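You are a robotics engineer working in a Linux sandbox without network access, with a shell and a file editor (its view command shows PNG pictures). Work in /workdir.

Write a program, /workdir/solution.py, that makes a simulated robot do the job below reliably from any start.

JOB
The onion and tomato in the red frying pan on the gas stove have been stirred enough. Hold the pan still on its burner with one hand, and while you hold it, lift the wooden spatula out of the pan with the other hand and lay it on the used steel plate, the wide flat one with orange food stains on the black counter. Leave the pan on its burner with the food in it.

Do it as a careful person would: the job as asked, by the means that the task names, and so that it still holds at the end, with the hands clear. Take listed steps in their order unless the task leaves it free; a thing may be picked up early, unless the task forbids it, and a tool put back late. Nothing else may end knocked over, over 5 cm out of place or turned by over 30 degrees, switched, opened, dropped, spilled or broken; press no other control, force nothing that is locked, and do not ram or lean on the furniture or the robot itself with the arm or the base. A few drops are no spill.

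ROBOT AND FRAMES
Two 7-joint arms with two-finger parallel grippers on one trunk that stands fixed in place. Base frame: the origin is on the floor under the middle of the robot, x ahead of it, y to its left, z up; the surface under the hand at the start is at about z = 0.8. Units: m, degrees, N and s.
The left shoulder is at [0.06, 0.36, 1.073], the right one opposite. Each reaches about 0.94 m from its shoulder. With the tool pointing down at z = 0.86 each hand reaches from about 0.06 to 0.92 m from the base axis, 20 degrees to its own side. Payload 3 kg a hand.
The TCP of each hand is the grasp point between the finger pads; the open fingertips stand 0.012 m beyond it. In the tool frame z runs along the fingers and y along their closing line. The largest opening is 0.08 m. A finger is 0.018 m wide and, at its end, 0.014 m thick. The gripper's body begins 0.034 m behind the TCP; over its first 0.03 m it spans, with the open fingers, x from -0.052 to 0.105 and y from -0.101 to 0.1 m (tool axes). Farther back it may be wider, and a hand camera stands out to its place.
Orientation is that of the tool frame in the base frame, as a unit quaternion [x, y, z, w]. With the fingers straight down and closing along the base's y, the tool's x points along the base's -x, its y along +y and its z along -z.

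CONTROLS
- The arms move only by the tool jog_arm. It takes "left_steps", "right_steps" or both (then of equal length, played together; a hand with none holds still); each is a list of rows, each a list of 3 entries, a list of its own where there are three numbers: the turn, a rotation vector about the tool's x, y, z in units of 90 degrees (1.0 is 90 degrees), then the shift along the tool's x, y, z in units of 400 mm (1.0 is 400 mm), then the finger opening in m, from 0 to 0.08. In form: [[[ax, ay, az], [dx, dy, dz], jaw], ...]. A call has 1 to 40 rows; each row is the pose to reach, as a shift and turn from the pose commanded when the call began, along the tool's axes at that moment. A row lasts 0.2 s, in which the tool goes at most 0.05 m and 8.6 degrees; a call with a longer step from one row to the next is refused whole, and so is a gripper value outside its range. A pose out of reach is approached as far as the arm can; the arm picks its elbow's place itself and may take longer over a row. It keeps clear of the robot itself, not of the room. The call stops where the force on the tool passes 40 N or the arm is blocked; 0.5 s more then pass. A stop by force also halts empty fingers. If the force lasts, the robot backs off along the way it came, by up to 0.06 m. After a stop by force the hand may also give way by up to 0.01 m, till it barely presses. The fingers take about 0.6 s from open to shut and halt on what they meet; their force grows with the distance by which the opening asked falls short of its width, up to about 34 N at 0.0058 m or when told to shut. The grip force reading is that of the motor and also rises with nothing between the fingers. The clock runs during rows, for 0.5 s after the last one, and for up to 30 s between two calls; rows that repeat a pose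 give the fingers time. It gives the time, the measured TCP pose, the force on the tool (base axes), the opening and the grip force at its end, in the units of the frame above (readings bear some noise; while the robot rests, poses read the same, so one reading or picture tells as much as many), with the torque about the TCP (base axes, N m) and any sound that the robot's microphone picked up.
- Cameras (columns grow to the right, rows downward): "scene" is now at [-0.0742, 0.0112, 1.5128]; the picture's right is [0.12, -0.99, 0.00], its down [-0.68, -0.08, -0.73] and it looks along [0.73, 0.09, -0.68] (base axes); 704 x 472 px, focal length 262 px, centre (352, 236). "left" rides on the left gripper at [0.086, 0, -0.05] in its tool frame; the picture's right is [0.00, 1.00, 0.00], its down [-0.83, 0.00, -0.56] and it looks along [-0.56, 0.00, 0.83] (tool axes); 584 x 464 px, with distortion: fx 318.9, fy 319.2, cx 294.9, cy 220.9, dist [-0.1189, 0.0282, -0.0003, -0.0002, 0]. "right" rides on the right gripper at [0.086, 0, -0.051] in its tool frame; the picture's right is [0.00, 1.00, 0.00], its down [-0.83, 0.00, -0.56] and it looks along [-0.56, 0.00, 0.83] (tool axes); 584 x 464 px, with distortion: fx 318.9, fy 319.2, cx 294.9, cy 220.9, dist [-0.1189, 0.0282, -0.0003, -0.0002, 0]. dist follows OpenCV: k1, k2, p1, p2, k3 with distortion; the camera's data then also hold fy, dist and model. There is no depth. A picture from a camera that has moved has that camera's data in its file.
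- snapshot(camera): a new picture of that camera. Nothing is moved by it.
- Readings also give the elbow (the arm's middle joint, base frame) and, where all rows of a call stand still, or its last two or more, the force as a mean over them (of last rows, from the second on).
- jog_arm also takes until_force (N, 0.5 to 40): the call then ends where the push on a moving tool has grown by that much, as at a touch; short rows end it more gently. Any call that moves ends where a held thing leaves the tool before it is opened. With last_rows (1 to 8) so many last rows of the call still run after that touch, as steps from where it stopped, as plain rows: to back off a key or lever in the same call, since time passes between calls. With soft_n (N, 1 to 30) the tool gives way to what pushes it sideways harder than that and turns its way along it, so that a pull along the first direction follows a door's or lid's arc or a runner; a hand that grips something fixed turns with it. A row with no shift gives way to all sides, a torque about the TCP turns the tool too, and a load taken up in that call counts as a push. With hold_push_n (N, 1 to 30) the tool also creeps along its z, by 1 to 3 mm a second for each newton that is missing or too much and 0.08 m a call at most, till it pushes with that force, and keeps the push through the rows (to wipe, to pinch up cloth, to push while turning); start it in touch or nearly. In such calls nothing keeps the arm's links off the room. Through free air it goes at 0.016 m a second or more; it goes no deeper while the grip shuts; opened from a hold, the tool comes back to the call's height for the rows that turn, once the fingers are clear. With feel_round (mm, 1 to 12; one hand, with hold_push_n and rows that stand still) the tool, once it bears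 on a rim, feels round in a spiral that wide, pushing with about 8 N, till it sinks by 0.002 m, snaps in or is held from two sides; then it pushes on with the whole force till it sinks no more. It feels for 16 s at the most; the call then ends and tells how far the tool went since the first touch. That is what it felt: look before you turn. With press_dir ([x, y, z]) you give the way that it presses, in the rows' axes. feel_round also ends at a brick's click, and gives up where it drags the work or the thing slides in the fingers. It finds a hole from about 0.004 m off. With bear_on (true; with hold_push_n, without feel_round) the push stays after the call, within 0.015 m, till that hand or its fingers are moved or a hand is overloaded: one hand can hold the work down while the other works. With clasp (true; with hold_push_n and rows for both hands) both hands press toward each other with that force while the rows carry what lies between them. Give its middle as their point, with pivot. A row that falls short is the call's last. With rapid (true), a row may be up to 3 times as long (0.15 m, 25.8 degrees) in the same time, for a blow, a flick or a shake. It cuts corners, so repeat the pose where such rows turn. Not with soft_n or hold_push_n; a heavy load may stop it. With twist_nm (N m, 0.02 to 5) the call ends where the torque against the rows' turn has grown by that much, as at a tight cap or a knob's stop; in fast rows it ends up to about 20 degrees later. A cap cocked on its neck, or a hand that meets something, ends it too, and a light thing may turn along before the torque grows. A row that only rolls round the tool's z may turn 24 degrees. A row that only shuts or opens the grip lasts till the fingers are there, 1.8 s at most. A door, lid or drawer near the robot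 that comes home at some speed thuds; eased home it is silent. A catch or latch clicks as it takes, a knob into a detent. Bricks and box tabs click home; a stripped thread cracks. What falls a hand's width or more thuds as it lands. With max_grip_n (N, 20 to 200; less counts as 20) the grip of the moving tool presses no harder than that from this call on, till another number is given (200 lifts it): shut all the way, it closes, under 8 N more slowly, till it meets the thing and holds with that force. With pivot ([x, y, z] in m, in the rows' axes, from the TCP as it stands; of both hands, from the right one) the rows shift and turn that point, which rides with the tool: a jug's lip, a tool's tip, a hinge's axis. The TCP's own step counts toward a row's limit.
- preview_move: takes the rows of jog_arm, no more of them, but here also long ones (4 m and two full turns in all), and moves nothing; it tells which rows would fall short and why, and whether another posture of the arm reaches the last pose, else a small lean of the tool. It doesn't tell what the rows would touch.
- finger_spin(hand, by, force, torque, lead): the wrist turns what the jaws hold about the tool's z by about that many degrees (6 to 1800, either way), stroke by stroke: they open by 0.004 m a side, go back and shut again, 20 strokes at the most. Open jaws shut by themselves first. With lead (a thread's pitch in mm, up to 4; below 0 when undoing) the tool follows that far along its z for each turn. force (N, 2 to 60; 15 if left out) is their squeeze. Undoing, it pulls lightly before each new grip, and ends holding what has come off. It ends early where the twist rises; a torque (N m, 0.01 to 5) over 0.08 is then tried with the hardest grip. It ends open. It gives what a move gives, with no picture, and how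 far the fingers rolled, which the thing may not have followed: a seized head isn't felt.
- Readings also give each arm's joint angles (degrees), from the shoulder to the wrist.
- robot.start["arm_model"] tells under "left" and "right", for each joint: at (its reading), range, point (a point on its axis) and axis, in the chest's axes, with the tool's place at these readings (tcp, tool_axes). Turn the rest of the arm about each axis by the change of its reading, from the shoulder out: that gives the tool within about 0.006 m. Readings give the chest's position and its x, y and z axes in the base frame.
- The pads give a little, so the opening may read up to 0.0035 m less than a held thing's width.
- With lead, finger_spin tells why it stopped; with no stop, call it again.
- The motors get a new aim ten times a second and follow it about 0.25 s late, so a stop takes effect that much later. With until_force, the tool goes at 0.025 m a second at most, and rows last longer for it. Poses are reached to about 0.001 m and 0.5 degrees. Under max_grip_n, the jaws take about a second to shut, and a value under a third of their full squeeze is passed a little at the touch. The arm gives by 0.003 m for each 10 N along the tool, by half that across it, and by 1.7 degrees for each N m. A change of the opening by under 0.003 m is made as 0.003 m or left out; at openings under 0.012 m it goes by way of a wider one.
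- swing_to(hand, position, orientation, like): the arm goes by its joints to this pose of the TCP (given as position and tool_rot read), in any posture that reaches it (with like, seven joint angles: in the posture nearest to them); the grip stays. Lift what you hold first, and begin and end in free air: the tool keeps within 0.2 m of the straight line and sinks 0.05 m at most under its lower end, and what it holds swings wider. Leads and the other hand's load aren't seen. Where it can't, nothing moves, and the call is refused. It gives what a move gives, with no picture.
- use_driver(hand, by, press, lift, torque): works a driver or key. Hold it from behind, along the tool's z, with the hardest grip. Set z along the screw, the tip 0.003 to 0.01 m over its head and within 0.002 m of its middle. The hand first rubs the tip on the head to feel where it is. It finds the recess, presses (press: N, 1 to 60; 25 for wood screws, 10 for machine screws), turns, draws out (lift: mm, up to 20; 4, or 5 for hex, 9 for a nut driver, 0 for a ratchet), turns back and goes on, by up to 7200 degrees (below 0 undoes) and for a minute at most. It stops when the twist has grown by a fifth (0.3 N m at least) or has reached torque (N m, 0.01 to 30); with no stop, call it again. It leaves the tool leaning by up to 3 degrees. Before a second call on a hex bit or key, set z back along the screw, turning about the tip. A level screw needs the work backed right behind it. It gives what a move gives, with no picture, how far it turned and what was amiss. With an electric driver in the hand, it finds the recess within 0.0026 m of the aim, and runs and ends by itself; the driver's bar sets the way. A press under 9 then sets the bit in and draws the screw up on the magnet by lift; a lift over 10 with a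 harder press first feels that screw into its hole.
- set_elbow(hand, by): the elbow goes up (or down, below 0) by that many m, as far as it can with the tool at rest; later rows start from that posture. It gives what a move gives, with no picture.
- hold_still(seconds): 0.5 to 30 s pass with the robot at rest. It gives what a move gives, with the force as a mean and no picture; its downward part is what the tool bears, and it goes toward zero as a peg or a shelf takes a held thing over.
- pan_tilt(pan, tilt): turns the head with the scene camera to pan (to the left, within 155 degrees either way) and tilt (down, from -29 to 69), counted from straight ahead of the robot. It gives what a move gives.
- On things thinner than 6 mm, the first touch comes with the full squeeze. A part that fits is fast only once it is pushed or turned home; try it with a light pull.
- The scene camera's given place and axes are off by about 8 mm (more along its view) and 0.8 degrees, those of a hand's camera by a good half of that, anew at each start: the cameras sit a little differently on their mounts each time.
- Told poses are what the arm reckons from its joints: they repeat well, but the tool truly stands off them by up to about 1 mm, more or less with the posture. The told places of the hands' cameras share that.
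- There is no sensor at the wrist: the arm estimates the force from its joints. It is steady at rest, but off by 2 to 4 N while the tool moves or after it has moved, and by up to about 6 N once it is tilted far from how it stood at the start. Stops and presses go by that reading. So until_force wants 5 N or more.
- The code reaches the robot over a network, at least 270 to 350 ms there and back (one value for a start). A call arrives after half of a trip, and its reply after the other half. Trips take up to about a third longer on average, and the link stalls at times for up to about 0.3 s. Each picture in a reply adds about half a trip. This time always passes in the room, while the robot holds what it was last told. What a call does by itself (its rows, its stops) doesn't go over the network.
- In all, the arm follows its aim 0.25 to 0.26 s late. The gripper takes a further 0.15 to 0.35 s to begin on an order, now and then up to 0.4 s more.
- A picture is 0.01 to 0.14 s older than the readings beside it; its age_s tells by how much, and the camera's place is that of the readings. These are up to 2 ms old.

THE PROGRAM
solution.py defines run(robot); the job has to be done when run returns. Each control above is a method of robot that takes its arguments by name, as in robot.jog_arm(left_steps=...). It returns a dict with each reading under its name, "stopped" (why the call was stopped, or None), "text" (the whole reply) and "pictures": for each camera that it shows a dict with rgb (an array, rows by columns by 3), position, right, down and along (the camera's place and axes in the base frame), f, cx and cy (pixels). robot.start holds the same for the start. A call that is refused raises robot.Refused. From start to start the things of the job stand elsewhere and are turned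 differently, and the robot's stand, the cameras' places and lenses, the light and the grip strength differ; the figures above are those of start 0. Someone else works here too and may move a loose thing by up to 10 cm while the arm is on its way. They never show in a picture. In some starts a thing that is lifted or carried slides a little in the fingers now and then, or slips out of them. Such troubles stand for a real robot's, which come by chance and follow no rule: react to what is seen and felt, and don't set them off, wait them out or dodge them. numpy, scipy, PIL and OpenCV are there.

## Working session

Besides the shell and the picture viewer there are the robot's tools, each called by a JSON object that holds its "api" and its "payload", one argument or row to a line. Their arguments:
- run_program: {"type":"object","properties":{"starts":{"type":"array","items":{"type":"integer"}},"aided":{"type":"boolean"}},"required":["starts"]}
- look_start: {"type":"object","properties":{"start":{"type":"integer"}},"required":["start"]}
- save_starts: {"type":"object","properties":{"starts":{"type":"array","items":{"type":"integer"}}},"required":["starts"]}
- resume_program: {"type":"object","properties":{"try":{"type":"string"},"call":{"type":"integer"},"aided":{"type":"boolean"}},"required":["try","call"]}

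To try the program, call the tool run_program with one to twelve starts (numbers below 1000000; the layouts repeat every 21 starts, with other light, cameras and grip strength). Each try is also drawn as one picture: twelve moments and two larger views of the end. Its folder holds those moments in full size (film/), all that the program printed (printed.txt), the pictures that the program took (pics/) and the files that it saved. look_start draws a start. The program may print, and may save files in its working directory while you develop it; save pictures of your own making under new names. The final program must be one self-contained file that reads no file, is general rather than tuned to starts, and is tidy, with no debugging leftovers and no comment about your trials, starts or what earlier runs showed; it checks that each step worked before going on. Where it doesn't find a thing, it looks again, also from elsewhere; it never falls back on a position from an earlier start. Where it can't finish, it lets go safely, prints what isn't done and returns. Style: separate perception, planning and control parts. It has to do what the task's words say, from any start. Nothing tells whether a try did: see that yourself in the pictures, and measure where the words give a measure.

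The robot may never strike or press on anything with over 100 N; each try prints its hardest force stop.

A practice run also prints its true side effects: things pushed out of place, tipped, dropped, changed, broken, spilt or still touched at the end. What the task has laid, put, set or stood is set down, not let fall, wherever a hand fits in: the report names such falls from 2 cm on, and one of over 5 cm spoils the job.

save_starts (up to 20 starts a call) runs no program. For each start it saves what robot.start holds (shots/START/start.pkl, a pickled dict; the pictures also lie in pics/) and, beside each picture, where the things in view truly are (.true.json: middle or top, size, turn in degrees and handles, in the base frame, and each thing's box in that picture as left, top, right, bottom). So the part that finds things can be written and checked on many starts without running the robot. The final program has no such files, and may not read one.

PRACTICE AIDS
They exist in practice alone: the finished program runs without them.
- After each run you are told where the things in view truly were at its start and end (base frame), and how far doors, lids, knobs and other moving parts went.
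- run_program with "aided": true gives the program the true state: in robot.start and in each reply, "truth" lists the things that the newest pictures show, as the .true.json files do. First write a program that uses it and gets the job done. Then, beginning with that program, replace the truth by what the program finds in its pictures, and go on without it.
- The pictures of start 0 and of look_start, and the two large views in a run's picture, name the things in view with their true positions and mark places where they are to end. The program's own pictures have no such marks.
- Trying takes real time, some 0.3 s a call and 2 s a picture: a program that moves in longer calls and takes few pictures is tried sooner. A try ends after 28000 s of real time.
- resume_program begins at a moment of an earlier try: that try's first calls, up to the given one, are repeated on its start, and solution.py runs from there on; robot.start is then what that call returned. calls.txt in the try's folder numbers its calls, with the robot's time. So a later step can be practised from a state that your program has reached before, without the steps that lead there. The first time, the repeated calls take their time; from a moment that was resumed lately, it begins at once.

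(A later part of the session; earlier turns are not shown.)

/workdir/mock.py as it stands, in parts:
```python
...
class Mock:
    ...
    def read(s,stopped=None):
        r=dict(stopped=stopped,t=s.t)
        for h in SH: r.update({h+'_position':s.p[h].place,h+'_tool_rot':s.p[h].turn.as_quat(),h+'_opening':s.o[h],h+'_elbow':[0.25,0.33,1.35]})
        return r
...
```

```bash
cd /workdir && cat src/c_find.py src/d_plan.py
```

```text
def disc(radius):
    return np.vstack([ring(6) * 0.3, ring(12) * 0.65, ring(18)]) * radius


def level_grid(x_range, y_range, step, heights):
    axes = [np.arange(low, high + step / 2, step) for low, high in (x_range, y_range)]
    return np.stack(np.meshgrid(*axes, heights), axis=-1).reshape(-1, 3)


def plate_match(view, centres, gap=0.0, count=72):
    """How well a steel disc of the plate's size stands out from the dark counter."""
    inside, outside = view.across_edge(centres[:, None] + PLATE_RADIUS * ring(count), ring(count), gap)
    steel = view.share(view.steel, centres[:, None] + disc(0.1))
    return votes(inside[..., 0] - outside[..., 0], 0.3).mean(axis=1) * ramp(steel, 0.1, 0.4)


def find_plate(view, near=None):
    """The middle of the plate's rim, or None. Away from a known place it must show its stains."""
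    def match(tries):
        return plate_match(view, tries) - ((tries[:, 2] - PLATE_RIM_Z) / 0.03) ** 2

    if near is None:
        grid = level_grid((0.1, 0.95), (-0.7, 0.7), 0.01, [PLATE_RIM_Z])
    else:
        grid = level_grid((-0.16, 0.16), (-0.16, 0.16), 0.008, [0.0]) + near
    fits = [climb(match, guess, [0.005, 0.005, 0.002], rounds=10)
            for guess in best_apart(grid, plate_match(view, grid, 0.012, 36), 0.04, 3)]
    if near is not None:
        return best_fit(fits, 0.3)
    return best_fit([fit for fit in fits if view.share(view.stain, fit[0] + disc(0.07)[None]) > 0.02], 0.42)


def pan_match(view, centres, gap=0.0, count=72):
    """How well a rim of the pan's size, dark within and light or red without, rings the food."""
    inside, outside = view.across_edge(centres[:, None] + PAN_RADIUS * ring(count), ring(count), gap)
    change = outside - inside
    rim = np.maximum(votes(change[..., 0], 0.3), votes(change[..., 1], 0.15)).mean(axis=1)
    food = view.share(view.food, centres[:, None] + disc(0.05) - 0.5 * PAN_DEPTH * UP)
    return rim * ramp(food, 0.0, 0.25)


def find_pan(views, near=None):
    """The middle of the rim of the pan with the food in it, or None."""
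    def match(tries, gap=0.0, count=72):
        return np.mean([pan_match(view, tries, gap, count) for view in views], axis=0)

    if near is None:
        grid = level_grid((0.35, 1.1), (-0.6, 0.6), 0.015, COUNTER_Z + np.arange(0.05, 0.28, 0.02))
    else:
        grid = level_grid((-0.15, 0.15), (-0.15, 0.15), 0.01, np.arange(-0.06, 0.061, 0.015)) + near
    guesses = best_apart(grid, in_chunks(lambda part: match(part, 0.012, 24), grid), 0.02, 8)
    fits = coarse_to_fine(lambda tries: match(tries, 0.005, 48), match, guesses, [0.013] * 3)
    return best_fit(fits, 0.35 if near is None else 0.25)


def bar_outline(view, params, shape, count):
    """Points on the silhouettes of bars, with their outward directions: both sides, then the end."""
    along, across, normal = (axis[:, None] for axis in bar_axes(*params[:, 3:].T))
    end = params[:, None, :3]
    sight = unit(end - view.origin)
    side = unit(np.cross(along, sight))
    stations = np.linspace(shape.stations[0], shape.stations[-1], count)[:, None]
    width = np.interp(stations, shape.stations, shape.half_widths) * np.abs(dot(side, across))
    height = shape.half_thickness * np.abs(dot(side, normal))
    half = (width ** 1.6 + height ** 1.6) ** (1 / 1.6)
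    middle = end + stations * along

    back = unit(np.cross(side, sight))
    back = -back * np.sign(dot(back, along))
    bulge = shape.half_thickness * (1.0 - np.abs(dot(back, along)))
    cap = end + bulge * back + np.linspace(-0.45, 0.45, count // 2)[:, None] * half[:, :1] * side
    points = np.concatenate([middle + half * side, middle - half * side, cap], axis=1)
    outward = np.concatenate([np.broadcast_to(side, middle.shape), np.broadcast_to(-side, middle.shape),
                              np.broadcast_to(back, cap.shape)], axis=1)
    return points, outward


def handle_match(view, params, gap=0.0):
    """How well a black bar stands out."""
    inside, outside = view.across_edge(*bar_outline(view, params, PAN_HANDLE, 30), gap)
    black = np.nan_to_num(ramp(inside[..., 0], 5.2, 4.4))
    return (black * votes(outside[..., 0] - inside[..., 0], 0.25)).mean(axis=1)


def handles_of(pan, yaws):
    """Parameters of handles that run toward the pan's middle in the directions yaws."""
    return np.c_[pan - PAN_HANDLE_REACH * heading(yaws) + 0.01 * UP, yaws, np.full(len(yaws), 5.0)]


def find_handle(views, pan):
    """The pan's handle as a Bar that every view shows, or None."""
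    def match(tries):
        loose = (tries - handles_of(pan, tries[:, 3]))[:, [0, 1, 2, 4]] / [0.03, 0.03, 0.04, 20.0]
        return np.mean([handle_match(view, tries) for view in views], axis=0) - np.sum(loose ** 2, axis=1)

    sweep = handles_of(pan, np.arange(-180.0, 180.0, 0.5))
    rough = sum(handle_match(view, sweep, 0.005) for view in views)
    params = best_fit([climb(match, guess, [0.003, 0.003, 0.004, 0.7, 1.5], rounds=18)
                       for guess in best_apart(sweep, rough, 3.0, 2)], 0.2)
    if params is None or min(handle_match(view, params[None])[0] for view in views) < 0.22:
        return None
    return Bar(params)


def spatula_match(view, params, gap=0.0, count=30):
    """How well a wooden shaft with a free end stands out; one seen end-on counts for nothing."""
    points, outward = bar_outline(view, params, SPATULA, count)
    inside, outside = view.across_edge(points, outward, gap)
    change = np.linalg.norm((outside - inside)[..., :3] * np.float32([1, 3, 3]), axis=-1)
    edges = 0.5 * np.nan_to_num(inside[..., 3] * (1.0 + votes(change, 0.3)) - outside[..., 3]).mean(axis=1)
    length = np.linalg.norm(view.project(points[:, 0]) - view.project(points[:, count - 1]), axis=1)
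    return edges * ramp(length, 45.0, 90.0)


def lack_of_support(params, pan):
    """How far spatulas are from resting on the counter, on the stove or in the pan."""
    along = bar_axes(params[:, 3], params[:, 4])[0]
    points = params[:, None, :3] + np.linspace(0.0, SPATULA_LENGTH, 7)[:, None] * along[:, None]
    behind_front = points[..., 0] - pan[0] + STOVE_FRONT
    ground = np.where(level_distance(points, pan) < PAN_RADIUS, pan[2] - PAN_DEPTH,
                      np.where(behind_front > 0, pan[2] + STOVE_TOP, COUNTER_Z))
    height = points[..., 2] - ground
    sunk = np.maximum(np.minimum(-height, behind_front), COUNTER_Z - points[..., 2]).max(axis=1)
    overhang = pan[0] - COUNTER_FRONT - points[:, 3, 0]
    return np.max([sunk, height.min(axis=1) - 0.03, overhang, np.zeros(len(params))], axis=0)


def spatula_guesses(view, count=12000):
    """Spatula poses through pairs of pixels that are joined by a strip of wood."""
    rng = np.random.default_rng(1)
    wood = cv2.blur(view.wood, (5, 5))
    spots = np.argwhere(wood > 0.7)[:, ::-1].astype(np.float32)
    if len(spots) == 0:
        return np.zeros((0, 6))
    first, second = (spots[rng.integers(len(spots), size=30000)] for _ in range(2))
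    strip = first[:, None] + np.linspace(0, 1, 12, dtype=np.float32)[:, None] * (second - first)[:, None]
    joined = (read_pixels(wood, strip).min(axis=1) > 0.4) & (np.linalg.norm(second - first, axis=1) > 25)
    if not joined.any():
        return np.zeros((0, 6))
    picks = rng.choice(np.flatnonzero(joined), 4 * count)
    heights = COUNTER_Z + np.maximum(rng.uniform(-0.03, 0.27, len(picks)), SPATULA_THICKNESS / 2)
    upper = view.on_level(first[picks], heights)
    run_length = np.linalg.norm(view.on_level(second[picks], heights) - upper, axis=1)
    fall = run_length * rng.uniform(-0.2, 0.7, len(picks))
    lower = view.on_level(second[picks], np.maximum(heights - fall, COUNTER_Z))
    span = np.linalg.norm(lower - upper, axis=1)
    along = unit(lower - upper)
    beyond = rng.uniform(0, 1, len(picks)) * (SPATULA.stations[-1] - span)
    params = np.c_[upper - beyond[:, None] * along, bearing(along), np.degrees(np.arcsin(-along[:, 2])),
                   np.zeros(len(picks))]
    return params[(span > 0.04) & (beyond > 0) & (np.abs(params[:, 4]) < 45) & (params[:, 0] > 0.05)][:count]


def find_spatula(views, pan, near=None, least_match=0.35):
    """The spatula as a Bar from its handle's end that the last view shows, or None.

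    One view cannot tell a roll from a greater distance, so it takes the spatula to lie flat.
    """
    roll_cost = 0.06 if len(views) > 1 else 1.0

    def match(tries, gap=0.0, count=30):
        seen = np.mean([spatula_match(view, tries, gap, count) for view in views], axis=0)
        return seen - (lack_of_support(tries, pan) / 0.04) ** 2 - roll_cost * np.abs(np.sin(np.radians(tries[:, 5])))

    def refine(guesses):
        fits = coarse_to_fine(lambda tries: match(tries, 0.004, 16), match, guesses, [0.008, 0.008, 0.008, 3, 4, 15])
        return best_fit([fit for fit in fits if spatula_match(views[-1], fit[0][None]) > 0.25], least_match)

    params = None if near is None else refine([near.params])
    if params is None:
        guesses = np.vstack([spatula_guesses(view) for view in views])
        if len(guesses):
            scores = in_chunks(lambda part: match(part, 0.006, 10), guesses)
            params = refine(best_apart(guesses, scores, [0.03, 0.03, 0.02, 15, 10, 30], 8))
    return None if params is None else Bar(params)


def sight_spatula(views, pan):
    """The spatula if the views show it clearly enough to tell it from other brown strips, or None."""
    return find_spatula(views, pan, least_match=0.56)


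def lies_on_plate(spatula, plate):
    """Whether the spatula's middle and blade are well within the plate's rim."""
    points = spatula.at(SPATULA_LENGTH * np.array([0.5, 0.8]))
    return bool(np.all(level_distance(points, plate) < 0.8 * PLATE_RADIUS) and points[0, 2] < plate[2] + 0.04)


# -------------------------------------------------------------------- planning

FINGERTIP = 0.012
FINGER_WIDTH = 0.018
FINGER_THICKNESS = 0.014
WIDE_OPEN = 0.08
SPATULA_OPENING = 0.044
TRAVEL_STEP = 0.04
TURN_STEP = 7.5
CARRY_Z = COUNTER_Z + 0.135
LOOK_Z = COUNTER_Z + 0.37
FREE_YAW = 65.0
WRIST_RANGE = 160.0
AMPLE_GAP = 0.025
LEAST_GAP = 0.003

# Room to leave for the stove, measured from the middle of the pan's rim: its body with the
# low things on it, the burner's knob, and whatever stands on the next burner to the side.
STOVE_ZONE_FRONT = STOVE_FRONT + 0.015
STOVE_ZONE_TOP = STOVE_TOP + 0.03
KNOB_BALL = np.array([-0.168, -0.01, -0.125, 0.024])
NEXT_BURNER_SIDE = 0.255
NEXT_BURNER_FRONT = 0.185
NEXT_BURNER_TOP = 0.1

# Gripper body, camera and wrist as balls (x, y, z, radius) in the tool frame.
HAND_BALLS = np.array([(0.0, y, -0.072, 0.038) for y in (-0.065, -0.03, 0.0, 0.03, 0.065)]
                      + [(0.085, 0.0, -0.055, 0.024), (0.0, 0.0, -0.14, 0.048),
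                         (0.0, 0.0, -0.2, 0.055), (0.0, 0.0, -0.27, 0.065)])


def hand_turn(yaw, pitch=0.0):
    """Fingers down and closing across yaw, the camera behind them; pitch swings them ahead."""
    return Rotation.from_euler("ZY", [yaw, 180.0 - pitch], degrees=True)


def hand_yaw(pose):
    return wrap(bearing(pose.turn.apply([0.0, 1.0, 0.0])) - 90.0)


def shifted(pose, shift):
    return Pose(pose.place + shift, pose.turn)


def backed_off(pose, distance):
    return shifted(pose, pose.turn.apply([0.0, 0.0, -distance]))


def pose_at(bar, hold):
    """The hand's pose when it has the bar in this hold."""
    return Pose(bar.at(hold.station) + hold.height * bar.normal, hand_turn(bar.yaw, hold.lean - bar.dip))


def spatula_hold(spatula, station, lean, plate):
    """A hold with the shaft deep in the pads, or as deep as counter and plate let the fingertips go."""
    sweep = np.linspace(-1, 1, 21)[:, None] * (SPATULA_OPENING / 2 + FINGER_THICKNESS) * spatula.across
    footprint = spatula.at(station + FINGER_WIDTH * np.array([-0.5, 0.0, 0.5]))[:, None] + sweep
    ground = np.interp(level_distance(footprint, plate), [PLATE_FLOOR_RADIUS, PLATE_RADIUS, PLATE_RADIUS + 0.004],
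                       [PLATE_FLOOR_Z, PLATE_RIM_Z, PLATE_RIM_Z], right=COUNTER_Z).max()
    lowest = ground + FINGERTIP + 0.001 + FINGER_WIDTH / 2 * abs(np.sin(np.radians(lean - spatula.dip)))
    return Hold(station, max(0.0, lowest - spatula.at(station)[2]), lean)


def steps_along(start, path, step):
    """Poses from start through the path that are close enough together for one row each."""
    poses = []
    for goal in path:
        shift, turn = goal.place - start.place, (goal.turn * start.turn.inv()).as_rotvec()
        count = int(max(np.linalg.norm(shift) / step, np.degrees(np.linalg.norm(turn)) / TURN_STEP)) + 1
        poses += [Pose(start.place + part * shift, Rotation.from_rotvec(part * turn) * start.turn)
                  for part in np.arange(1, count + 1) / count]
        start = goal
    return poses


def balls(centres, radius):
    return np.c_[centres, np.broadcast_to(radius, len(centres))]


def in_base(pose, local_balls):
    return balls(pose.place + pose.turn.apply(local_balls[:, :3]), local_balls[:, 3])


def finger_balls(opening):
    return balls([(0.0, side * (opening + FINGER_THICKNESS) / 2, z) for side in (-1, 1) for z in (0.002, -0.02)], 0.011)


def held_balls(hold):
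    """The held spatula in the tool frame."""
    stations = np.linspace(0.01, SPATULA_LENGTH - 0.01, 10)
    along, _, normal = (axis * [-1, 1, -1] for axis in bar_axes(0.0, hold.lean))
    return balls(np.outer(stations - hold.station, along) - hold.height * normal, 0.012)


def free_pose(pan, height=LOOK_Z, turn=None):
    """A pose over the open counter to the right front of the pan, away from the left hand."""
    return Pose(np.r_[pan[:2] + [-0.38, -0.27], height], hand_turn(FREE_YAW) if turn is None else turn)


def pan_overview(pan):
    return Pose(pan + [-0.17, 0.07, 0.23], hand_turn(0.0))


def handle_side_view(handle):
    return Pose(handle.at(0.055) + 0.07 * handle.across + 0.14 * UP, hand_turn(handle.yaw))


def handle_close_view(handle):
    return Pose(handle.at(0.035) + 0.085 * UP, hand_turn(handle.yaw))


def handle_grip(handle):
    """Near the handle's end and leaning back from the pan, which leaves room for the other hand."""
    return pose_at(handle, Hold(0.031, 0.001, handle.dip + 30.0))


def lookouts(pan):
    """Poses from which the right hand's camera sees the pan, the stove and the counter before them."""
    return [Pose(np.r_[pan[:2] + [x, y], LOOK_Z], hand_turn(yaw, pitch))
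            for x, y, yaw, pitch in ((-0.17, -0.16, 45.0, 0.0), (-0.25, -0.11, 25.0, 0.0), (-0.36, -0.25, 65.0, 0.0),
                                     (-0.48, -0.15, 10.0, 0.0), (-0.42, -0.42, 65.0, -10.0))]


def slid(spatula, station, shift, turn):
    """The spatula after its point at the station has been shifted and the rest turned about it."""
    yaw = spatula.yaw + turn
    return Bar(np.r_[spatula.at(station) + shift - station * heading(yaw), yaw, 0.0, 0.0])


def lying_spatula(plate, yaw):
    """A spatula with its blade in the plate and its handle on the rim."""
    return Bar(np.r_[(plate - 0.17 * heading(yaw))[:2], PLATE_RIM_Z + 0.0085, yaw, 3.5, 0.0])


def lying_pose(plate, yaw, hold):
    """The hand's pose to lay it so. If its camera keeps it from leaning enough, the blade lands first."""
    return pose_at(lying_spatula(plate, yaw), hold._replace(lean=min(hold.lean, 28.0)))


def hovering(pose):
    return Pose(np.r_[pose.place[:2], CARRY_Z], pose.turn)


def laid_view(pose, hold):
    """A pose that looks down on the spatula that was let go at this pose."""
    yaw = hand_yaw(pose)
    return Pose(pose.place + 0.16 * UP + (0.05 - hold.station) * heading(yaw), hand_turn(yaw))


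class Room:
    """Plans for the right hand while the left one holds the pan."""

    def __init__(self, pan, handle, left_hand, left_elbow):
        self.pan = pan
        wrist = backed_off(left_hand, 0.24).place
        self.obstacles = np.vstack([balls(pan + PAN_RADIUS * ring(60), 0.003), KNOB_BALL + np.r_[pan, 0.0],
                                    balls(handle.at(np.linspace(0.01, 0.17, 12)), 0.014),
                                    in_base(left_hand, np.vstack([HAND_BALLS, finger_balls(0.03)])),
                                    balls(np.linspace(wrist, left_elbow, 8), 0.06)])

    def gap_to_obstacles(self, moving):
        apart = np.linalg.norm(moving[:, None, :3] - self.obstacles[:, :3], axis=2)
        return (apart - moving[:, 3:] - self.obstacles[:, 3]).min()

    def gap_to_furniture(self, moving):
        x, y, z = (moving[:, :3] - self.pan).T
        stove = np.maximum(-STOVE_ZONE_FRONT - x, z - STOVE_ZONE_TOP)
        beside = np.max([-NEXT_BURNER_FRONT - x, z - NEXT_BURNER_TOP, NEXT_BURNER_SIDE - np.abs(y)], axis=0)
        return (np.min([stove, beside, moving[:, 2] - COUNTER_Z], axis=0) - moving[:, 3]).min()

    def gap(self, start, path, hold=None):
        """The least room that the hand has along a path, with the spatula if a hold is given."""
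        poses = [start] + steps_along(start, path, 0.02)
        if any(abs(wrap(hand_yaw(pose) - FREE_YAW)) > WRIST_RANGE for pose in poses[1:]):
            return -1.0
        local = HAND_BALLS if hold is None else np.vstack([HAND_BALLS, held_balls(hold)])
        body = np.vstack([in_base(pose, local) for pose in poses])
        fingers = np.vstack([in_base(pose, finger_balls(SPATULA_OPENING)) for pose in poses])
        return min(self.gap_to_furniture(body), self.gap_to_obstacles(np.vstack([body, fingers])))

    def roomiest(self, start, paths, hold=None):
        """The first path with ample room, or else with about the most; Failure if none is free."""
        gaps = [self.gap(start, path, hold) for path in paths]
        if max(gaps) < min(0.0, self.gap(start, [], hold)) - 0.005:
            raise Failure("there is no free way for the right hand")
        return next(path for path, gap in zip(paths, gaps) if gap >= min(max(gaps) - 0.004, AMPLE_GAP))

    def route(self, start, goal, hold=None):
        """A path to the goal: straight, by way of the open counter, or over the top."""
        def raised(pose):
            return shifted(pose, max(LOOK_Z - pose.place[2], 0.0) * np.array([-0.2, -0.05, 1.0]))

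        def free(pose, turn):
            return free_pose(self.pan, pose.place[2], turn)

        top = free_pose(self.pan)
        return self.roomiest(start, [[goal],
                                     [free(start, goal.turn), goal],
                                     [free(start, goal.turn), free(goal, goal.turn), goal],
                                     [raised(start), raised(goal), goal],
                                     [raised(start), top, raised(goal), goal],
                                     [raised(start), top, free(goal, goal.turn), goal],
                                     [free(start, start.turn), top, raised(goal), goal],
                                     [free(start, start.turn), top, free(goal, goal.turn), goal]], hold)

    def holds(self, spatula, plate):
        """The ways to take the spatula that leave room for the hand, the most upright first.

        The stations keep the fingers off the plate's rim when it is laid down.
        """
        for station in (0.03, 0.018, 0.095, 0.12):
            for pitch in (0.0, 4.0, 8.0, 12.0, -8.0, 18.0, -16.0, 24.0, 30.0):
                hold = spatula_hold(spatula, station, spatula.dip + pitch, plate)
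                grip = pose_at(spatula, hold)
                if (-20.0 < hold.lean < 48.0 and hold.height < FINGERTIP + 0.002
                        and self.gap(shifted(grip, 0.06 * UP), [grip]) > LEAST_GAP):
                    yield hold

    def on_open_counter(self, spatula, station, plate):
        """Whether a spatula, with the fingertips on it at the station, clears plate, stove and counter's edge."""
        points = spatula.at(np.linspace(0.0, SPATULA_LENGTH, 14))
        before_pan = self.pan[0] - points[:, 0]
        return (spatula.at(station)[2] < COUNTER_Z + 0.025
                and level_distance(points, plate).min() > PLATE_RADIUS - 0.01
                and level_distance(spatula.at(station), plate) > PLATE_RADIUS + 0.02
                and STOVE_ZONE_FRONT < before_pan.min() and before_pan.max() < COUNTER_FRONT - 0.03)

    def slides(self, spatula, plate):
        """Poses between which the shut fingertips slide a spatula to where it can be taken, short ways first."""
        for length, turn, way, station in product((0.06, 0.1, 0.14), (0.0, -25.0, 25.0), ring(12), (0.03, 0.09, 0.15)):
            stages = [slid(spatula, station, part * length * way, part * turn) for part in (0.5, 0.85, 1.0)]
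            press = Pose(spatula.at(station) + [0.004, 0.0, FINGERTIP + SPATULA_THICKNESS / 2], hand_turn(0.0, 16.0))
            goal = Pose(press.place + length * way, hand_turn(turn, 16.0))
            if (all(self.on_open_counter(stage, station, plate) for stage in stages)
                    and self.gap(shifted(press, 0.06 * UP), [press, goal]) > LEAST_GAP
                    and all(any(self.holds(stage, plate)) for stage in stages[1:])):
                yield press, goal

    def side_view(self, spatula):
        """A pose that looks at the spatula's handle from the side, for depth; from farther off if room is short."""
        above = Pose(spatula.end + 0.14 * UP, hand_turn(spatula.yaw))
        sides = [shifted(above, side * spatula.across) for side in (-0.08, 0.08, -0.04, 0.04, 0.0)]
        sides += [Pose(spatula.at(0.08) - 0.17 * heading(yaw) + 0.25 * UP, hand_turn(yaw))
                  for yaw in (FREE_YAW, 30.0, 100.0)]
        return max(sides, key=lambda pose: min(self.gap(pose, []), AMPLE_GAP))

    def lift(self, spatula, hold):
        """The path up from the grip. A blade in the pan is tipped over it, so that no food rides along."""
        grip = pose_at(spatula, hold)
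        neck, tip = spatula.at(SPATULA_LENGTH * np.array([0.75, 1.0]))
        if level_distance(neck, self.pan) > PAN_RADIUS:
            return [shifted(grip, 0.12 * UP)]
        inward = 0.35 * (self.pan - neck) * [1, 1, 0]
        ahead = np.clip(0.7 * PAN_RADIUS - level_distance(tip, self.pan), 0.0, 0.012) * heading(spatula.yaw)
        clear = max(self.pan[2] + 0.035 - tip[2], 0.06)
        loose, out = shifted(grip, 0.35 * clear * UP + ahead), shifted(grip, clear * UP + inward)
        tipped = [Pose(grip.place + 0.6 * clear * UP + inward,
                       Rotation.from_rotvec(roll * spatula.along, degrees=True) * grip.turn)
                  for roll in (50.0, -50.0, 35.0, -35.0, 0.0)]
        paths = ([loose, pose, out] for pose in tipped)
        return next((path for path in paths if self.gap(grip, path) > LEAST_GAP), [loose, out])

    def lying_poses(self, plate, hold):
        """Poses to lay the spatula on the plate, those with ample room first."""
        def gap(pose):
            return min(self.gap(hovering(pose), [], hold),
                       self.gap(hovering(pose), [pose]) + AMPLE_GAP / 2, AMPLE_GAP)

        poses = [lying_pose(plate, yaw, hold) for yaw in (60.0, 75.0, 90.0, 105.0, 45.0, 120.0, 30.0, 135.0, 15.0)]
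        return sorted((pose for pose in poses if gap(pose) > AMPLE_GAP / 2), key=lambda pose: -round(gap(pose), 3))
```

```bash
cd /workdir && cat src/e_control.py src/f_job.py; cat shim_resume.py; cat shim.py; cat shim_drop.py
```

```text
# --------------------------------------------------------------------- control

class Rig:
    """The robot's arms and cameras, with the newest readings."""

    MAX_ROWS = 40
    TOUCH_FORCE = 7.0
    TOUCH_STEP = 0.002
    DRAG_STEP = 0.006

    def __init__(self, robot):
        self.robot = robot
        self.state = robot.start
        self.jaws = {"left": WIDE_OPEN, "right": WIDE_OPEN}
        self.levels = {camera: dark_level(picture["rgb"]) for camera, picture in robot.start["pictures"].items()}
        self.mount_errors = {}
        for hand in self.jaws:
            self.calibrate(hand, robot.start["pictures"][hand])

    def pose(self, hand):
        return Pose(np.array(self.state[hand + "_position"]), Rotation.from_quat(self.state[hand + "_tool_rot"]))

    def opening(self, hand):
        return self.state[hand + "_opening"]

    def elbow(self, hand):
        return np.array(self.state[hand + "_elbow"])

    def calibrate(self, hand, picture):
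        error = calibrate_hand_camera(picture, self.pose(hand), self.opening(hand))
        if error is not None:
            self.mount_errors[hand] = error

    def look(self, camera):
        picture = self.robot.snapshot(camera=camera)["pictures"][camera]
        if camera in self.jaws and camera not in self.mount_errors and self.jaws[camera] > 0:
            self.calibrate(camera, picture)
        return View(picture, self.mount_errors.get(camera, np.zeros(4)), self.levels[camera])

    def turn_head(self, pan, tilt):
        self.state = self.robot.pan_tilt(pan=pan, tilt=tilt)

    def rows(self, hand, poses):
        """The arguments that send a hand through the poses."""
        start = self.pose(hand)
        to_tool = start.turn.inv()
        return {hand + "_steps": [[((to_tool * pose.turn).as_rotvec(degrees=True) / 90.0).tolist(),
                                   (to_tool.apply(pose.place - start.place) / 0.4).tolist(),
                                   self.jaws[hand]] for pose in poses]}

    def reaches(self, hand, path):
        try:
            return "fall short" not in self.robot.preview_move(**self.rows(hand, path))["text"]
        except self.robot.Refused:
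            return False

    def jog(self, hand, poses, **options):
        """Plays the poses and tells why the hand was stopped, if it was."""
        self.state = self.robot.jog_arm(**self.rows(hand, poses), **options)
        return self.state["stopped"]

    def move(self, hand, path, step=TRAVEL_STEP, tolerance=0.03):
        """Moves through free air, or raises Failure."""
        poses = steps_along(self.pose(hand), path, step)
        for first in range(0, len(poses), self.MAX_ROWS):
            part = poses[first:first + self.MAX_ROWS]
            stopped = self.jog(hand, part)
            if stopped:
                raise Failure(stopped)
            if np.linalg.norm(self.pose(hand).place - part[-1].place) > tolerance:
                raise Failure(f"the {hand} hand fell short of its aim")

    def feel_to(self, hand, goal):
        """Moves slowly until the goal or a touch, and eases off a touch. Returns the way left to go."""
        if self.jog(hand, steps_along(self.pose(hand), [goal], self.TOUCH_STEP), until_force=self.TOUCH_FORCE):
            self.jog(hand, [shifted(self.pose(hand), 0.001 * UP)])
        return np.linalg.norm(self.pose(hand).place - goal.place)

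    def drag_to(self, hand, goal):
        """Draws the fingertips along to the goal while they press lightly on what they touch."""
        self.jog(hand, steps_along(self.pose(hand), [goal], self.DRAG_STEP), hold_push_n=self.TOUCH_FORCE)

    def set_jaws(self, hand, opening):
        """Opens or shuts the fingers and returns where they came to rest."""
        self.jaws[hand] = opening
        self.jog(hand, [self.pose(hand)] * 3)
        return self.opening(hand)


# --------------------------------------------------------------------- the job

class Job:
    """The steps of the job, each checked by picture or by feel and tried again if it failed."""

    TRIES = 4
    ROUNDS = 7
    HEAD_SWEEP = ((0.0, 50.0), (-30.0, 45.0), (30.0, 45.0), (0.0, 30.0))

    def __init__(self, robot):
        self.rig = Rig(robot)
        first_view = View(robot.start["pictures"]["scene"])
        self.pan = find_pan([first_view])
        self.plate = find_plate(first_view)
        self.room = None
        self.spatula = None
        self.looks_made = 0
        self.hold = None
        self.taken_from = None
        self.to_do = ["hold the pan", "lay the spatula on the plate", "take the hands away"]

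    def do(self):
        if self.plate is None:
            self.plate = self.look_around(find_plate, "plate")
        self.retry(self.hold_pan, self.TRIES)
        self.retry(self.move_spatula, self.ROUNDS)
        self.retry(self.withdraw, 2)

    def retry(self, step, tries):
        """Repeats the next step until it has worked."""
        for tries_left in reversed(range(tries)):
            try:
                step()
                self.to_do.pop(0)
                return
            except Failure as trouble:
                if tries_left == 0:
                    raise
                print(f"Trying again to {self.to_do[0]}: {trouble}")

    def look_around(self, find, name):
        """Looks for a thing with all the cameras, and then with the head turned."""
        for camera, head in [("scene", None), ("right", None), ("left", None)] + [
                ("scene", head) for head in self.HEAD_SWEEP]:
            if head:
                self.rig.turn_head(*head)
            found = find(self.rig.look(camera))
            if found is not None:
                return found
        raise Failure(f"the {name} was not found")

    def hold_pan(self):
        rig = self.rig
        self.release_pan()
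        rough, self.pan = self.pan, None
        if rough is None:
            rough = self.look_around(lambda view: find_pan([view]), "pan")
        rig.move("right", [free_pose(rough)], tolerance=0.1)
        rig.move("left", [pan_overview(rough)], tolerance=0.1)
        views = [rig.look("left")]
        pan, handle = self.measure_pan(views, rough)
        rig.move("left", [handle_side_view(handle)])
        views.append(rig.look("left"))
        pan, handle = self.measure_pan(views, pan)
        rig.move("left", [handle_close_view(handle)])
        handle = find_handle(views + [rig.look("left")], pan)
        if handle is None:
            raise Failure("the pan's handle is no longer where it was")

        grip = handle_grip(handle)
        rig.move("left", [shifted(grip, 0.06 * UP), shifted(grip, 0.025 * UP)], step=0.015, tolerance=0.005)
        if rig.feel_to("left", grip) > 0.006:
            rig.move("left", [shifted(grip, 0.1 * UP)])
            raise Failure("the fingers met something on their way to the pan's handle")
        rig.set_jaws("left", 0.0)
        self.pan = pan
        self.check_pan_held()
        self.room = Room(pan, handle, rig.pose("left"), rig.elbow("left"))
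        self.spatula = find_spatula(views[::-1], pan)

    @staticmethod
    def measure_pan(views, near):
        pan = find_pan(views, near)
        handle = None if pan is None else find_handle(views, pan)
        if handle is None:
            raise Failure("the pan and its handle were not seen from close by")
        return pan, handle

    def check_pan_held(self):
        if not 0.02 < self.rig.opening("left") < 0.04:
            raise Failure("the pan's handle is not in the fingers")

    def release_pan(self):
        rig = self.rig
        if rig.jaws["left"] == 0.0:
            if rig.set_jaws("left", WIDE_OPEN) < 0.06:
                raise Failure("the left hand did not open")
            clear = backed_off(rig.pose("left"), 0.07)
            rig.move("left", [clear, Pose(clear.place + 0.09 * UP, hand_turn(hand_yaw(clear)))], step=0.025)

    def move_spatula(self):
        self.check_pan_held()
        if not self.holds_spatula():
            self.let_go_of_spatula()
            self.pick_up_spatula()
        self.check_spatula_laid(self.lay_spatula())

    def holds_spatula(self):
        return self.hold is not None and 0.003 < self.rig.opening("right") < 0.03

    def go(self, goal, **options):
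        """Takes the right hand and its load to a pose by a free way."""
        self.rig.move("right", self.room.route(self.rig.pose("right"), goal, self.hold), **options)

    def can_go(self, goal, onward):
        """Whether there is a free way to the goal, and it and the poses after it are in reach."""
        try:
            return self.rig.reaches("right", self.room.route(self.rig.pose("right"), goal, self.hold) + onward)
        except Failure:
            return False

    def let_go_of_spatula(self):
        self.hold = None
        if self.rig.jaws["right"] == 0.0:
            if self.rig.set_jaws("right", SPATULA_OPENING) < 0.032:
                raise Failure("the right hand did not open")
            self.rig.move("right", [shifted(self.rig.pose("right"), 0.05 * UP)], step=0.025)

    def search_spatula(self):
        """The spatula, roughly, and the views that showed it. A search goes on where the last one ended."""
        poses, views = lookouts(self.pan), []
        for _ in poses:
            self.looks_made += 1
            self.go(poses[(self.looks_made - 1) % len(poses)], tolerance=0.15)
            views.append(self.rig.look("right"))
            spatula = sight_spatula(views[-1:], self.pan)
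            if spatula is not None:
                return spatula, views[-1:]
        for pair in combinations(views[::-1], 2):
            spatula = sight_spatula(pair, self.pan)
            if spatula is not None:
                return spatula, list(pair)
        raise Failure("the spatula was not found")

    def choose_hold(self, spatula):
        """A way to take the spatula that is free and in reach, or None."""
        for hold in self.room.holds(spatula, self.plate):
            grip = pose_at(spatula, hold)
            if self.can_go(shifted(grip, 0.06 * UP), [grip, self.room.lift(spatula, hold)[-1]]):
                return hold
        return None

    def slide_spatula(self, spatula):
        """Slides a spatula that has fallen into a tight place out onto the open counter, if there is a way."""
        rig = self.rig
        for press, goal in self.room.slides(spatula, self.plate):
            if self.can_go(shifted(press, 0.04 * UP), [press, goal]):
                self.go(shifted(press, 0.04 * UP))
                rig.set_jaws("right", 0.0)
                if rig.feel_to("right", shifted(press, -0.004 * UP)) < 0.012:
                    rig.drag_to("right", goal)
                rig.move("right", [shifted(rig.pose("right"), 0.04 * UP)], step=0.02)
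                self.looks_made = 0
                return

    def measure_spatula(self, views, near):
        """Adds a look from where the hand is to the views, and fits the spatula to them all."""
        views.append(self.rig.look("right"))
        spatula = find_spatula(views, self.pan, near)
        if spatula is None:
            raise Failure("the spatula is no longer where it was")
        if level_distance(spatula.end, self.plate) < 1.5 * PLATE_RADIUS:
            self.track_plate(views[-1])
        return spatula

    def pick_up_spatula(self):
        spatula, self.spatula = self.spatula, None
        spatula, views = self.search_spatula() if spatula is None else (spatula, [])
        self.rig.jaws["right"] = WIDE_OPEN
        self.go(self.room.side_view(spatula), tolerance=0.1)
        spatula = self.measure_spatula(views, spatula)
        for _ in range(self.TRIES):
            hold = self.choose_hold(spatula)
            if hold is None:
                self.slide_spatula(spatula)
                raise Failure("the spatula lay where the hand could not take it")
            self.go(shifted(pose_at(spatula, hold), 0.06 * UP))
            before, spatula = spatula, self.measure_spatula(views, spatula)
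            if np.linalg.norm(spatula.end - before.end) < 0.018:
                break
        else:
            raise Failure("the views of the spatula do not agree")
        lean = hold.lean + spatula.dip - before.dip
        self.grip_spatula(spatula, spatula_hold(spatula, hold.station, lean, self.plate))
        self.rig.move("right", self.room.lift(spatula, self.hold), step=0.012)

    def grip_spatula(self, spatula, hold):
        rig = self.rig
        grip = pose_at(spatula, hold)
        rig.jaws["right"] = SPATULA_OPENING
        rig.move("right", [shifted(grip, 0.03 * UP)], step=0.012, tolerance=0.006)
        if rig.feel_to("right", grip) > 0.013:
            rig.move("right", [shifted(grip, 0.06 * UP)])
            raise Failure("the fingers met something on their way to the spatula")
        rig.set_jaws("right", 0.0)
        self.taken_from = rig.pose("right")
        self.hold = hold._replace(height=(self.taken_from.place - spatula.end) @ spatula.normal)
        if not self.holds_spatula():
            raise Failure("the spatula is not in the fingers")
        self.looks_made = 0

    def track_plate(self, view):
        """Takes the plate's place from a view, and tells whether the view showed it."""
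        seen = find_plate(view, self.plate)
        if seen is not None:
            self.plate = seen
        return seen is not None

    def measure_plate(self, view):
        if not self.track_plate(view):
            self.plate = self.look_around(find_plate, "plate")

    def choose_lying_pose(self):
        for pose in self.room.lying_poses(self.plate, self.hold):
            if self.can_go(hovering(pose), [pose]):
                return pose
        raise Failure("the hand cannot reach the plate")

    def approach_plate(self):
        """Brings the spatula to just above the plate, following it if it was moved; returns where to lay it."""
        rig = self.rig
        for _ in range(self.TRIES):
            expected, pose = self.plate, self.choose_lying_pose()
            self.go(hovering(pose), step=0.03)
            self.measure_plate(rig.look("right"))
            if level_distance(self.plate, expected) > 0.035:
                continue
            pose = shifted(pose, (self.plate - expected) * [1, 1, 0])
            rig.move("right", [shifted(pose, 0.03 * UP)], step=0.02, tolerance=0.01)
            expected = self.plate
            self.track_plate(rig.look("right"))
            if level_distance(self.plate, expected) < 0.015:
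                return pose
            rig.move("right", [hovering(pose)], step=0.02)
        raise Failure("the plate does not stay in one place")

    def lay_spatula(self):
        """Sets the spatula down on the plate and returns how it should lie now."""
        rig = self.rig
        pose = self.approach_plate()
        if rig.feel_to("right", pose) > 0.015:
            rig.move("right", [hovering(pose)], step=0.02)
            raise Failure("the hand met something above the plate")
        if not self.holds_spatula():
            raise Failure("the spatula slipped out of the fingers")
        above = laid_view(pose, self.hold)
        self.let_go_of_spatula()
        rig.move("right", self.room.roomiest(rig.pose("right"), [[above], [hovering(pose)]]))
        return lying_spatula(self.plate, hand_yaw(pose))

    def check_spatula_laid(self, expected):
        """Looks from where the hand is, and from elsewhere if that does not show the spatula on the plate."""
        view = self.rig.look("right")
        self.measure_plate(view)
        spatula = find_spatula([view], self.pan, expected)
        if spatula is None or not lies_on_plate(spatula, self.plate):
            spatula, _ = self.search_spatula()
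        if not lies_on_plate(spatula, self.plate):
            self.spatula = spatula
            raise Failure("the spatula does not lie on the plate")

    def withdraw(self):
        self.go(free_pose(self.pan), tolerance=0.15)
        self.release_pan()
        pan = find_pan([self.rig.look("left")], self.pan)
        if pan is None:
            pan = self.look_around(lambda view: find_pan([view], self.pan), "pan")
        if level_distance(pan, self.pan) > 0.05:
            raise Failure("the pan was not seen on its burner")

    def put_back_spatula(self):
        if self.holds_spatula():
            self.go(shifted(self.taken_from, 0.08 * UP))
            self.rig.feel_to("right", self.taken_from)
        self.let_go_of_spatula()


def run(robot):
    job = Job(robot)
    try:
        job.do()
        print("The spatula lies on the plate and the pan stands on its burner.")
    except (Failure, robot.Refused) as trouble:
        for let_go in (job.put_back_spatula, job.release_pan):
            try:
                let_go()
            except (Failure, robot.Refused) as further:
                print(f"Could not let go: {further}")
        print(f"Not done: {', '.join(job.to_do)} ({trouble}).")


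# ---- development shim: resume with the pan already held
_Job = Job
class Job(_Job):
    def __init__(s, robot):
        st = dict(robot.hold_still(seconds=0.5)); st['pictures'] = {}
        for c in ('scene', 'left', 'right'): st['pictures'][c] = robot.snapshot(camera=c)['pictures'][c]
        robot.start = st; robot.log[0] = ('start', {}, st)
        s.rig = Rig(robot); s.rig.jaws['left'] = 0.0; s.rig.jaws['right'] = SPATULA_OPENING
        s.pan = np.array(PAN); s.plate = np.array(PLATE)
        s.room = Room(s.pan, Bar(np.r_[s.pan - 0.291 * heading(-25.) + 0.01 * UP, -25, 5]), s.rig.pose('left'), s.rig.elbow('left'))
        s.spatula = None; s.looks_made = 0; s.hold = None; s.taken_from = None
        s.to_do = ["hold the pan", "lay the spatula on the plate", "take the hands away"]
    def hold_pan(s): pass


# ---- development shim
import pickle as _pickle, time as _time
_run = run
class _Rec:
    def __init__(s, r):
        s._r = r; s.start = r.start; s.Refused = r.Refused; s.log = [('start', {}, r.start)]
    def __getattr__(s, n):
        f = getattr(s._r, n)
        def g(**k):
            out = f(**k); s.log.append((n, k, out))
            if out.get('stopped'): print('  [%d] t=%s %s' % (len(s.log) - 1, out.get('t'), out['stopped']))
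            return out
        return g
def run(robot):
    r = _Rec(robot)
    try: _run(r)
    finally: _pickle.dump(r.log, open('log.pkl', 'wb'))


# ---- development shim: forced drop during the carry
_PARTS = {(0.444, 0.118): 0.15, (0.529, -0.199): 0.2, (0.39, 0.08): 0.1, (0.526, -0.18): 0.0,
          (0.441, -0.088): 0.3, (0.36, 0.049): 0.2, (0.543, -0.016): 0.15}
_Job = Job
class Job(_Job):
    def __init__(s, robot):
        _Job.__init__(s, robot)
        key = min(_PARTS, key=lambda k: np.hypot(*(s.plate[:2] - k)))
        s.part = _PARTS[key] if np.hypot(*(s.plate[:2] - key)) < 0.03 else 0.12
        print('drop at', s.part)
    def go(s, goal, **o):
        if s.hold is not None and s.part is not None:
            rig = s.rig
            poses = steps_along(rig.pose('right'), s.room.route(rig.pose('right'), goal, s.hold), 0.03)
            n = max(1, int(round(s.part * len(poses)))); s.part = None
            rig.jog('right', poses[:n])
            rig.set_jaws('right', 0.04); rig.set_jaws('right', 0.0)
            s.let_go_of_spatula()
            raise Failure('forced drop')
        return _Job.go(s, goal, **o)
```

```bash
cd /workdir && (cat src/*.py shim_resume.py; echo "PAN=[0.828,0.059,0.993]; PLATE=[0.39,-0.233,0.821]"; cat shim.py) > solution.py && python -c "import ast;ast.parse(open('solution.py').read())" && cat runs/014*start23/calls.txt 2>/dev/null | head -50; ls runs | tail -20
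```

```text
1 3.5 s jog_arm
2 5.4 s jog_arm
3 5.7 s snapshot
4 7.9 s jog_arm
5 8.3 s snapshot
6 10.7 s jog_arm
7 11.0 s snapshot
8 13.8 s jog_arm
9 17.2 s jog_arm
10 19.4 s jog_arm
11 22.7 s jog_arm
12 23.1 s snapshot
13 23.7 s preview_move
14 25.1 s jog_arm
15 25.5 s snapshot
16 27.2 s jog_arm
17 31.1 s jog_arm
18 33.1 s jog_arm
19 38.1 s jog_arm
20 38.5 s preview_move
21 38.8 s preview_move
22 40.8 s jog_arm
23 42.7 s jog_arm
24 44.5 s jog_arm
25 46.4 s jog_arm
26 47.8 s jog_arm
27 49.1 s jog_arm
28 49.4 s snapshot
29 56.4 s jog_arm
30 56.8 s snapshot
31 63.6 s jog_arm
32 63.9 s snapshot
33 70.1 s jog_arm
34 70.4 s snapshot
35 76.0 s jog_arm
36 76.4 s snapshot
37 81.4 s jog_arm
38 81.8 s snapshot
39 90.2 s jog_arm
40 90.5 s snapshot
41 98.5 s jog_arm
42 98.9 s snapshot
43 104.6 s jog_arm
44 104.9 s snapshot
45 110.0 s jog_arm
46 110.3 s snapshot
47 119.6 s jog_arm
48 119.9 s snapshot
49 127.5 s jog_arm
50 127.9 s snapshot
012_start203
012_start204
012_start205
012_start206
012_start207
012_start208
012_start209
012_start212
012_start214
013_start129
014_start110
014_start113
014_start114
014_start116
014_start119
014_start121
014_start123
014_start201
014_start214
014_start23
```

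{"api": "resume_program", "payload": {
  "try": "014_start23",
  "call": 26,
  "aided": true
}}

```text
start 23: the program ran to its end; ended at 239 s after 408 calls; force stops 0; side effects: spatula was dropped, not set down; picture: runs/015_start23/film.png
truly, at the start (base frame, m): red frying pan middle [0.749, 0.096, 0.978], turned 155.0 degrees; wooden spatula middle [0.724, 0.039, 0.995], turned 39.0 degrees; used steel plate middle [0.39, -0.233, 0.811], turned 15.0 degrees; right burner knob middle [0.657, -0.294, 0.868], turned to 0.0 degrees (shut 0.0, open 180.0); steel pot lid middle [0.824, -0.307, 1.074], turned -90.0 degrees; small steel bowl middle [0.721, -0.066, 0.933], turned -90.0 degrees; black cooking pot middle [0.824, -0.307, 1.002], turned -20.0 degrees; brass burner cap middle [0.826, -0.29, 0.933], turned -90.0 degrees; pan support middle [0.826, -0.29, 0.932], turned -90.0 degrees; left burner knob middle [0.657, 0.05, 0.868], turned to 0.0 degrees (shut 0.0, open 180.0)
truly, at the end (base frame, m): red frying pan middle [0.749, 0.095, 0.978], turned 155.0 degrees; wooden spatula middle [0.473, 0.086, 0.804], turned -163.0 degrees; used steel plate middle [0.39, -0.233, 0.811], turned 15.0 degrees; left burner knob middle [0.657, 0.05, 0.868], turned to 0.0 degrees (shut 0.0, open 180.0); small steel bowl middle [0.721, -0.066, 0.933], turned -90.0 degrees; brass burner cap middle [0.826, 0.054, 0.933], turned -90.0 degrees; right burner knob middle [0.657, -0.294, 0.868], turned to 0.0 degrees (shut 0.0, open 180.0); pan support middle [0.826, 0.054, 0.932], turned -90.0 degrees; chilli middle [0.73, 0.4, 0.816], turned -20.0 degrees
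truly, parts that move: right burner knob turns from 0 (shut) to 180 (open) degrees: 0 at the start, 0 to 0 on the way, 0 at the end; left burner knob turns from 0 (shut) to 180 (open) degrees: 0 at the start, 0 to 0 on the way, 0 at the end
Trying again to lay the spatula on the plate: the spatula lay where the hand could not take it
Trying again to lay the spatula on the plate: the spatula lay where the hand could not take it
Trying again to lay the spatula on the plate: the spatula lay where the hand could not take it
Trying again to lay the spatula on the plate: the spatula lay where the hand could not take it
Trying again to lay the spatula on the plate: the spatula lay where the hand could not take it
Trying again to lay the spatula on the plate: the spatula lay where the hand could not take it
Not done: lay the spatula on the plate, take the hands away (the spatula lay where the hand could not take it).
```

View /workdir/runs/015_start23/film.png

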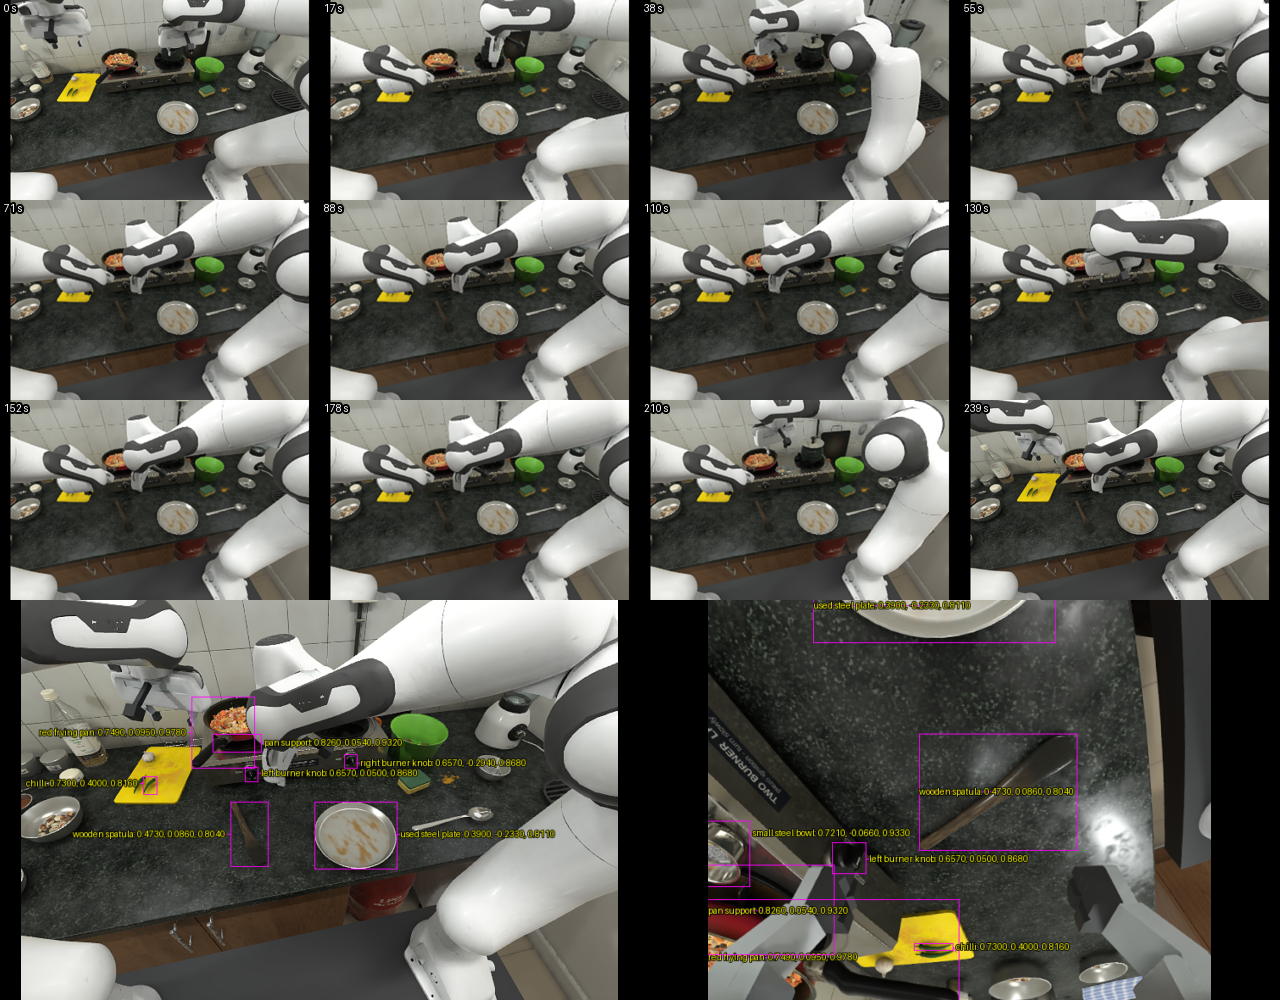

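```bash
cd /workdir && cat rl.py; cat runs/015_start23/calls.txt | awk '{print $4}' | sort | uniq -c; cat t33.py | head -60
```

```text
from dv import *
np.set_printoptions(suppress=True,linewidth=220,precision=3)
class Rec:
    def __init__(s,name):
        s.name=name; s.L=pickle.load(open(f'runs/{name}/log.pkl','rb')); st=s.L[0][2]; s.m={h:cal(st,h) for h in('left','right')}; s.m['scene']=np.zeros(4)
        s.snaps=[i for i,e in enumerate(s.L) if e[0]=='snapshot']
    def view(s,i):
        n,k,r=s.L[i]; c=k['camera']; v=View(r['pictures'][c],s.m[c],dark_level(s.L[0][2]['pictures'][c]['rgb'])); v.rgb=r['pictures'][c]['rgb']; return v
    def tru(s,i,n):
        for e in s.L[i::-1]:
            for t in e[2].get('truth',[]):
                if t['name'].endswith(n): return t
    def state(s,i):
        for e in s.L[i::-1]:
            if 'right_position' in e[2]: return e[2]
    def pose(s,i,h='right'): r=s.state(i); return Pose(np.array(r[h+'_position']),Rotation.from_quat(r[h+'_tool_rot']))
    def list(s):
        for i,(n,k,r) in enumerate(s.L):
            if n=='jog_arm':
                h='left' if 'left_steps' in k else 'right'
                print(i,r['t'],h,len(k[h+'_steps']),r[h+'_position'],round(hand_yaw(s.pose(i,h))),r[h+'_opening'],r[h+'_grip_force'],r[h+'_wrist_force'],k.get('until_force',''),(r['stopped'] or '')[:60])
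            elif n=='snapshot':
                t=[t for t in r.get('truth',[]) if t['name'].endswith('spatula')]
                x=''
                if t:
                    tb=spat_true(t[0]); p=s.pose(i); d=p.place-tb.end; a=p.turn.inv().apply(tb.along)
                    x=(tb.params,np.array([d@tb.along,d@tb.across,d@tb.normal,np.degrees(np.arctan2(a[2],-a[0]))]))
                print(i,'   snap',k['camera'],x)
            elif n!='start': print(i,'  ',n,r['text'][:100])
    def show(s,idx=None,out='view/a.png',cols=4,size=(440,350)):
        ims=[]
        for i in idx or s.snaps:
            im=s.view(i).rgb[...,::-1].copy(); cv2.putText(im,f'{s.name} {i}',(3,18),0,0.6,(0,255,255),2); ims.append(im)
        sheet(ims,out,cols,size)
      1 hold_still
     34 jog_arm
    377 preview_move
     22 snapshot
from rl import *
for n in (110,113,114,116,119,121,123,201,23):
    r=Rec('014_start%d'%n); i=[i for i in r.snaps if i>24][0]; pan=pan_true(r.tru(3,'pan')); pan[2]=0.993
    b=spat_true(r.tru(r.snaps[-1] if n in(113,) else i,'spatula')); b=Bar(np.r_[b.params[:5],0]); plate=np.r_[r.tru(3,'plate')['centre'][:2],0.821]
    st=r.state(i); R=Room(pan,Bar(np.r_[pan-0.291*heading(-25.)+0.01*UP,-25,5]),r.pose(i,'left'),np.array(st['left_elbow']))
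    s=R.side_view(b); sl=next(R.slides(b,plate),None)
    print(n,b.end-pan*[1,1,0],round(b.yaw),'side',s.place-pan*[1,1,0],round(hand_yaw(s)),round(R.gap(s,[]),3),'hold',next(R.holds(b,plate),None),'slide',None if sl is None else (sl[0].place-pan*[1,1,0],sl[1].place-sl[0].place,round(hand_yaw(sl[1]))))
```

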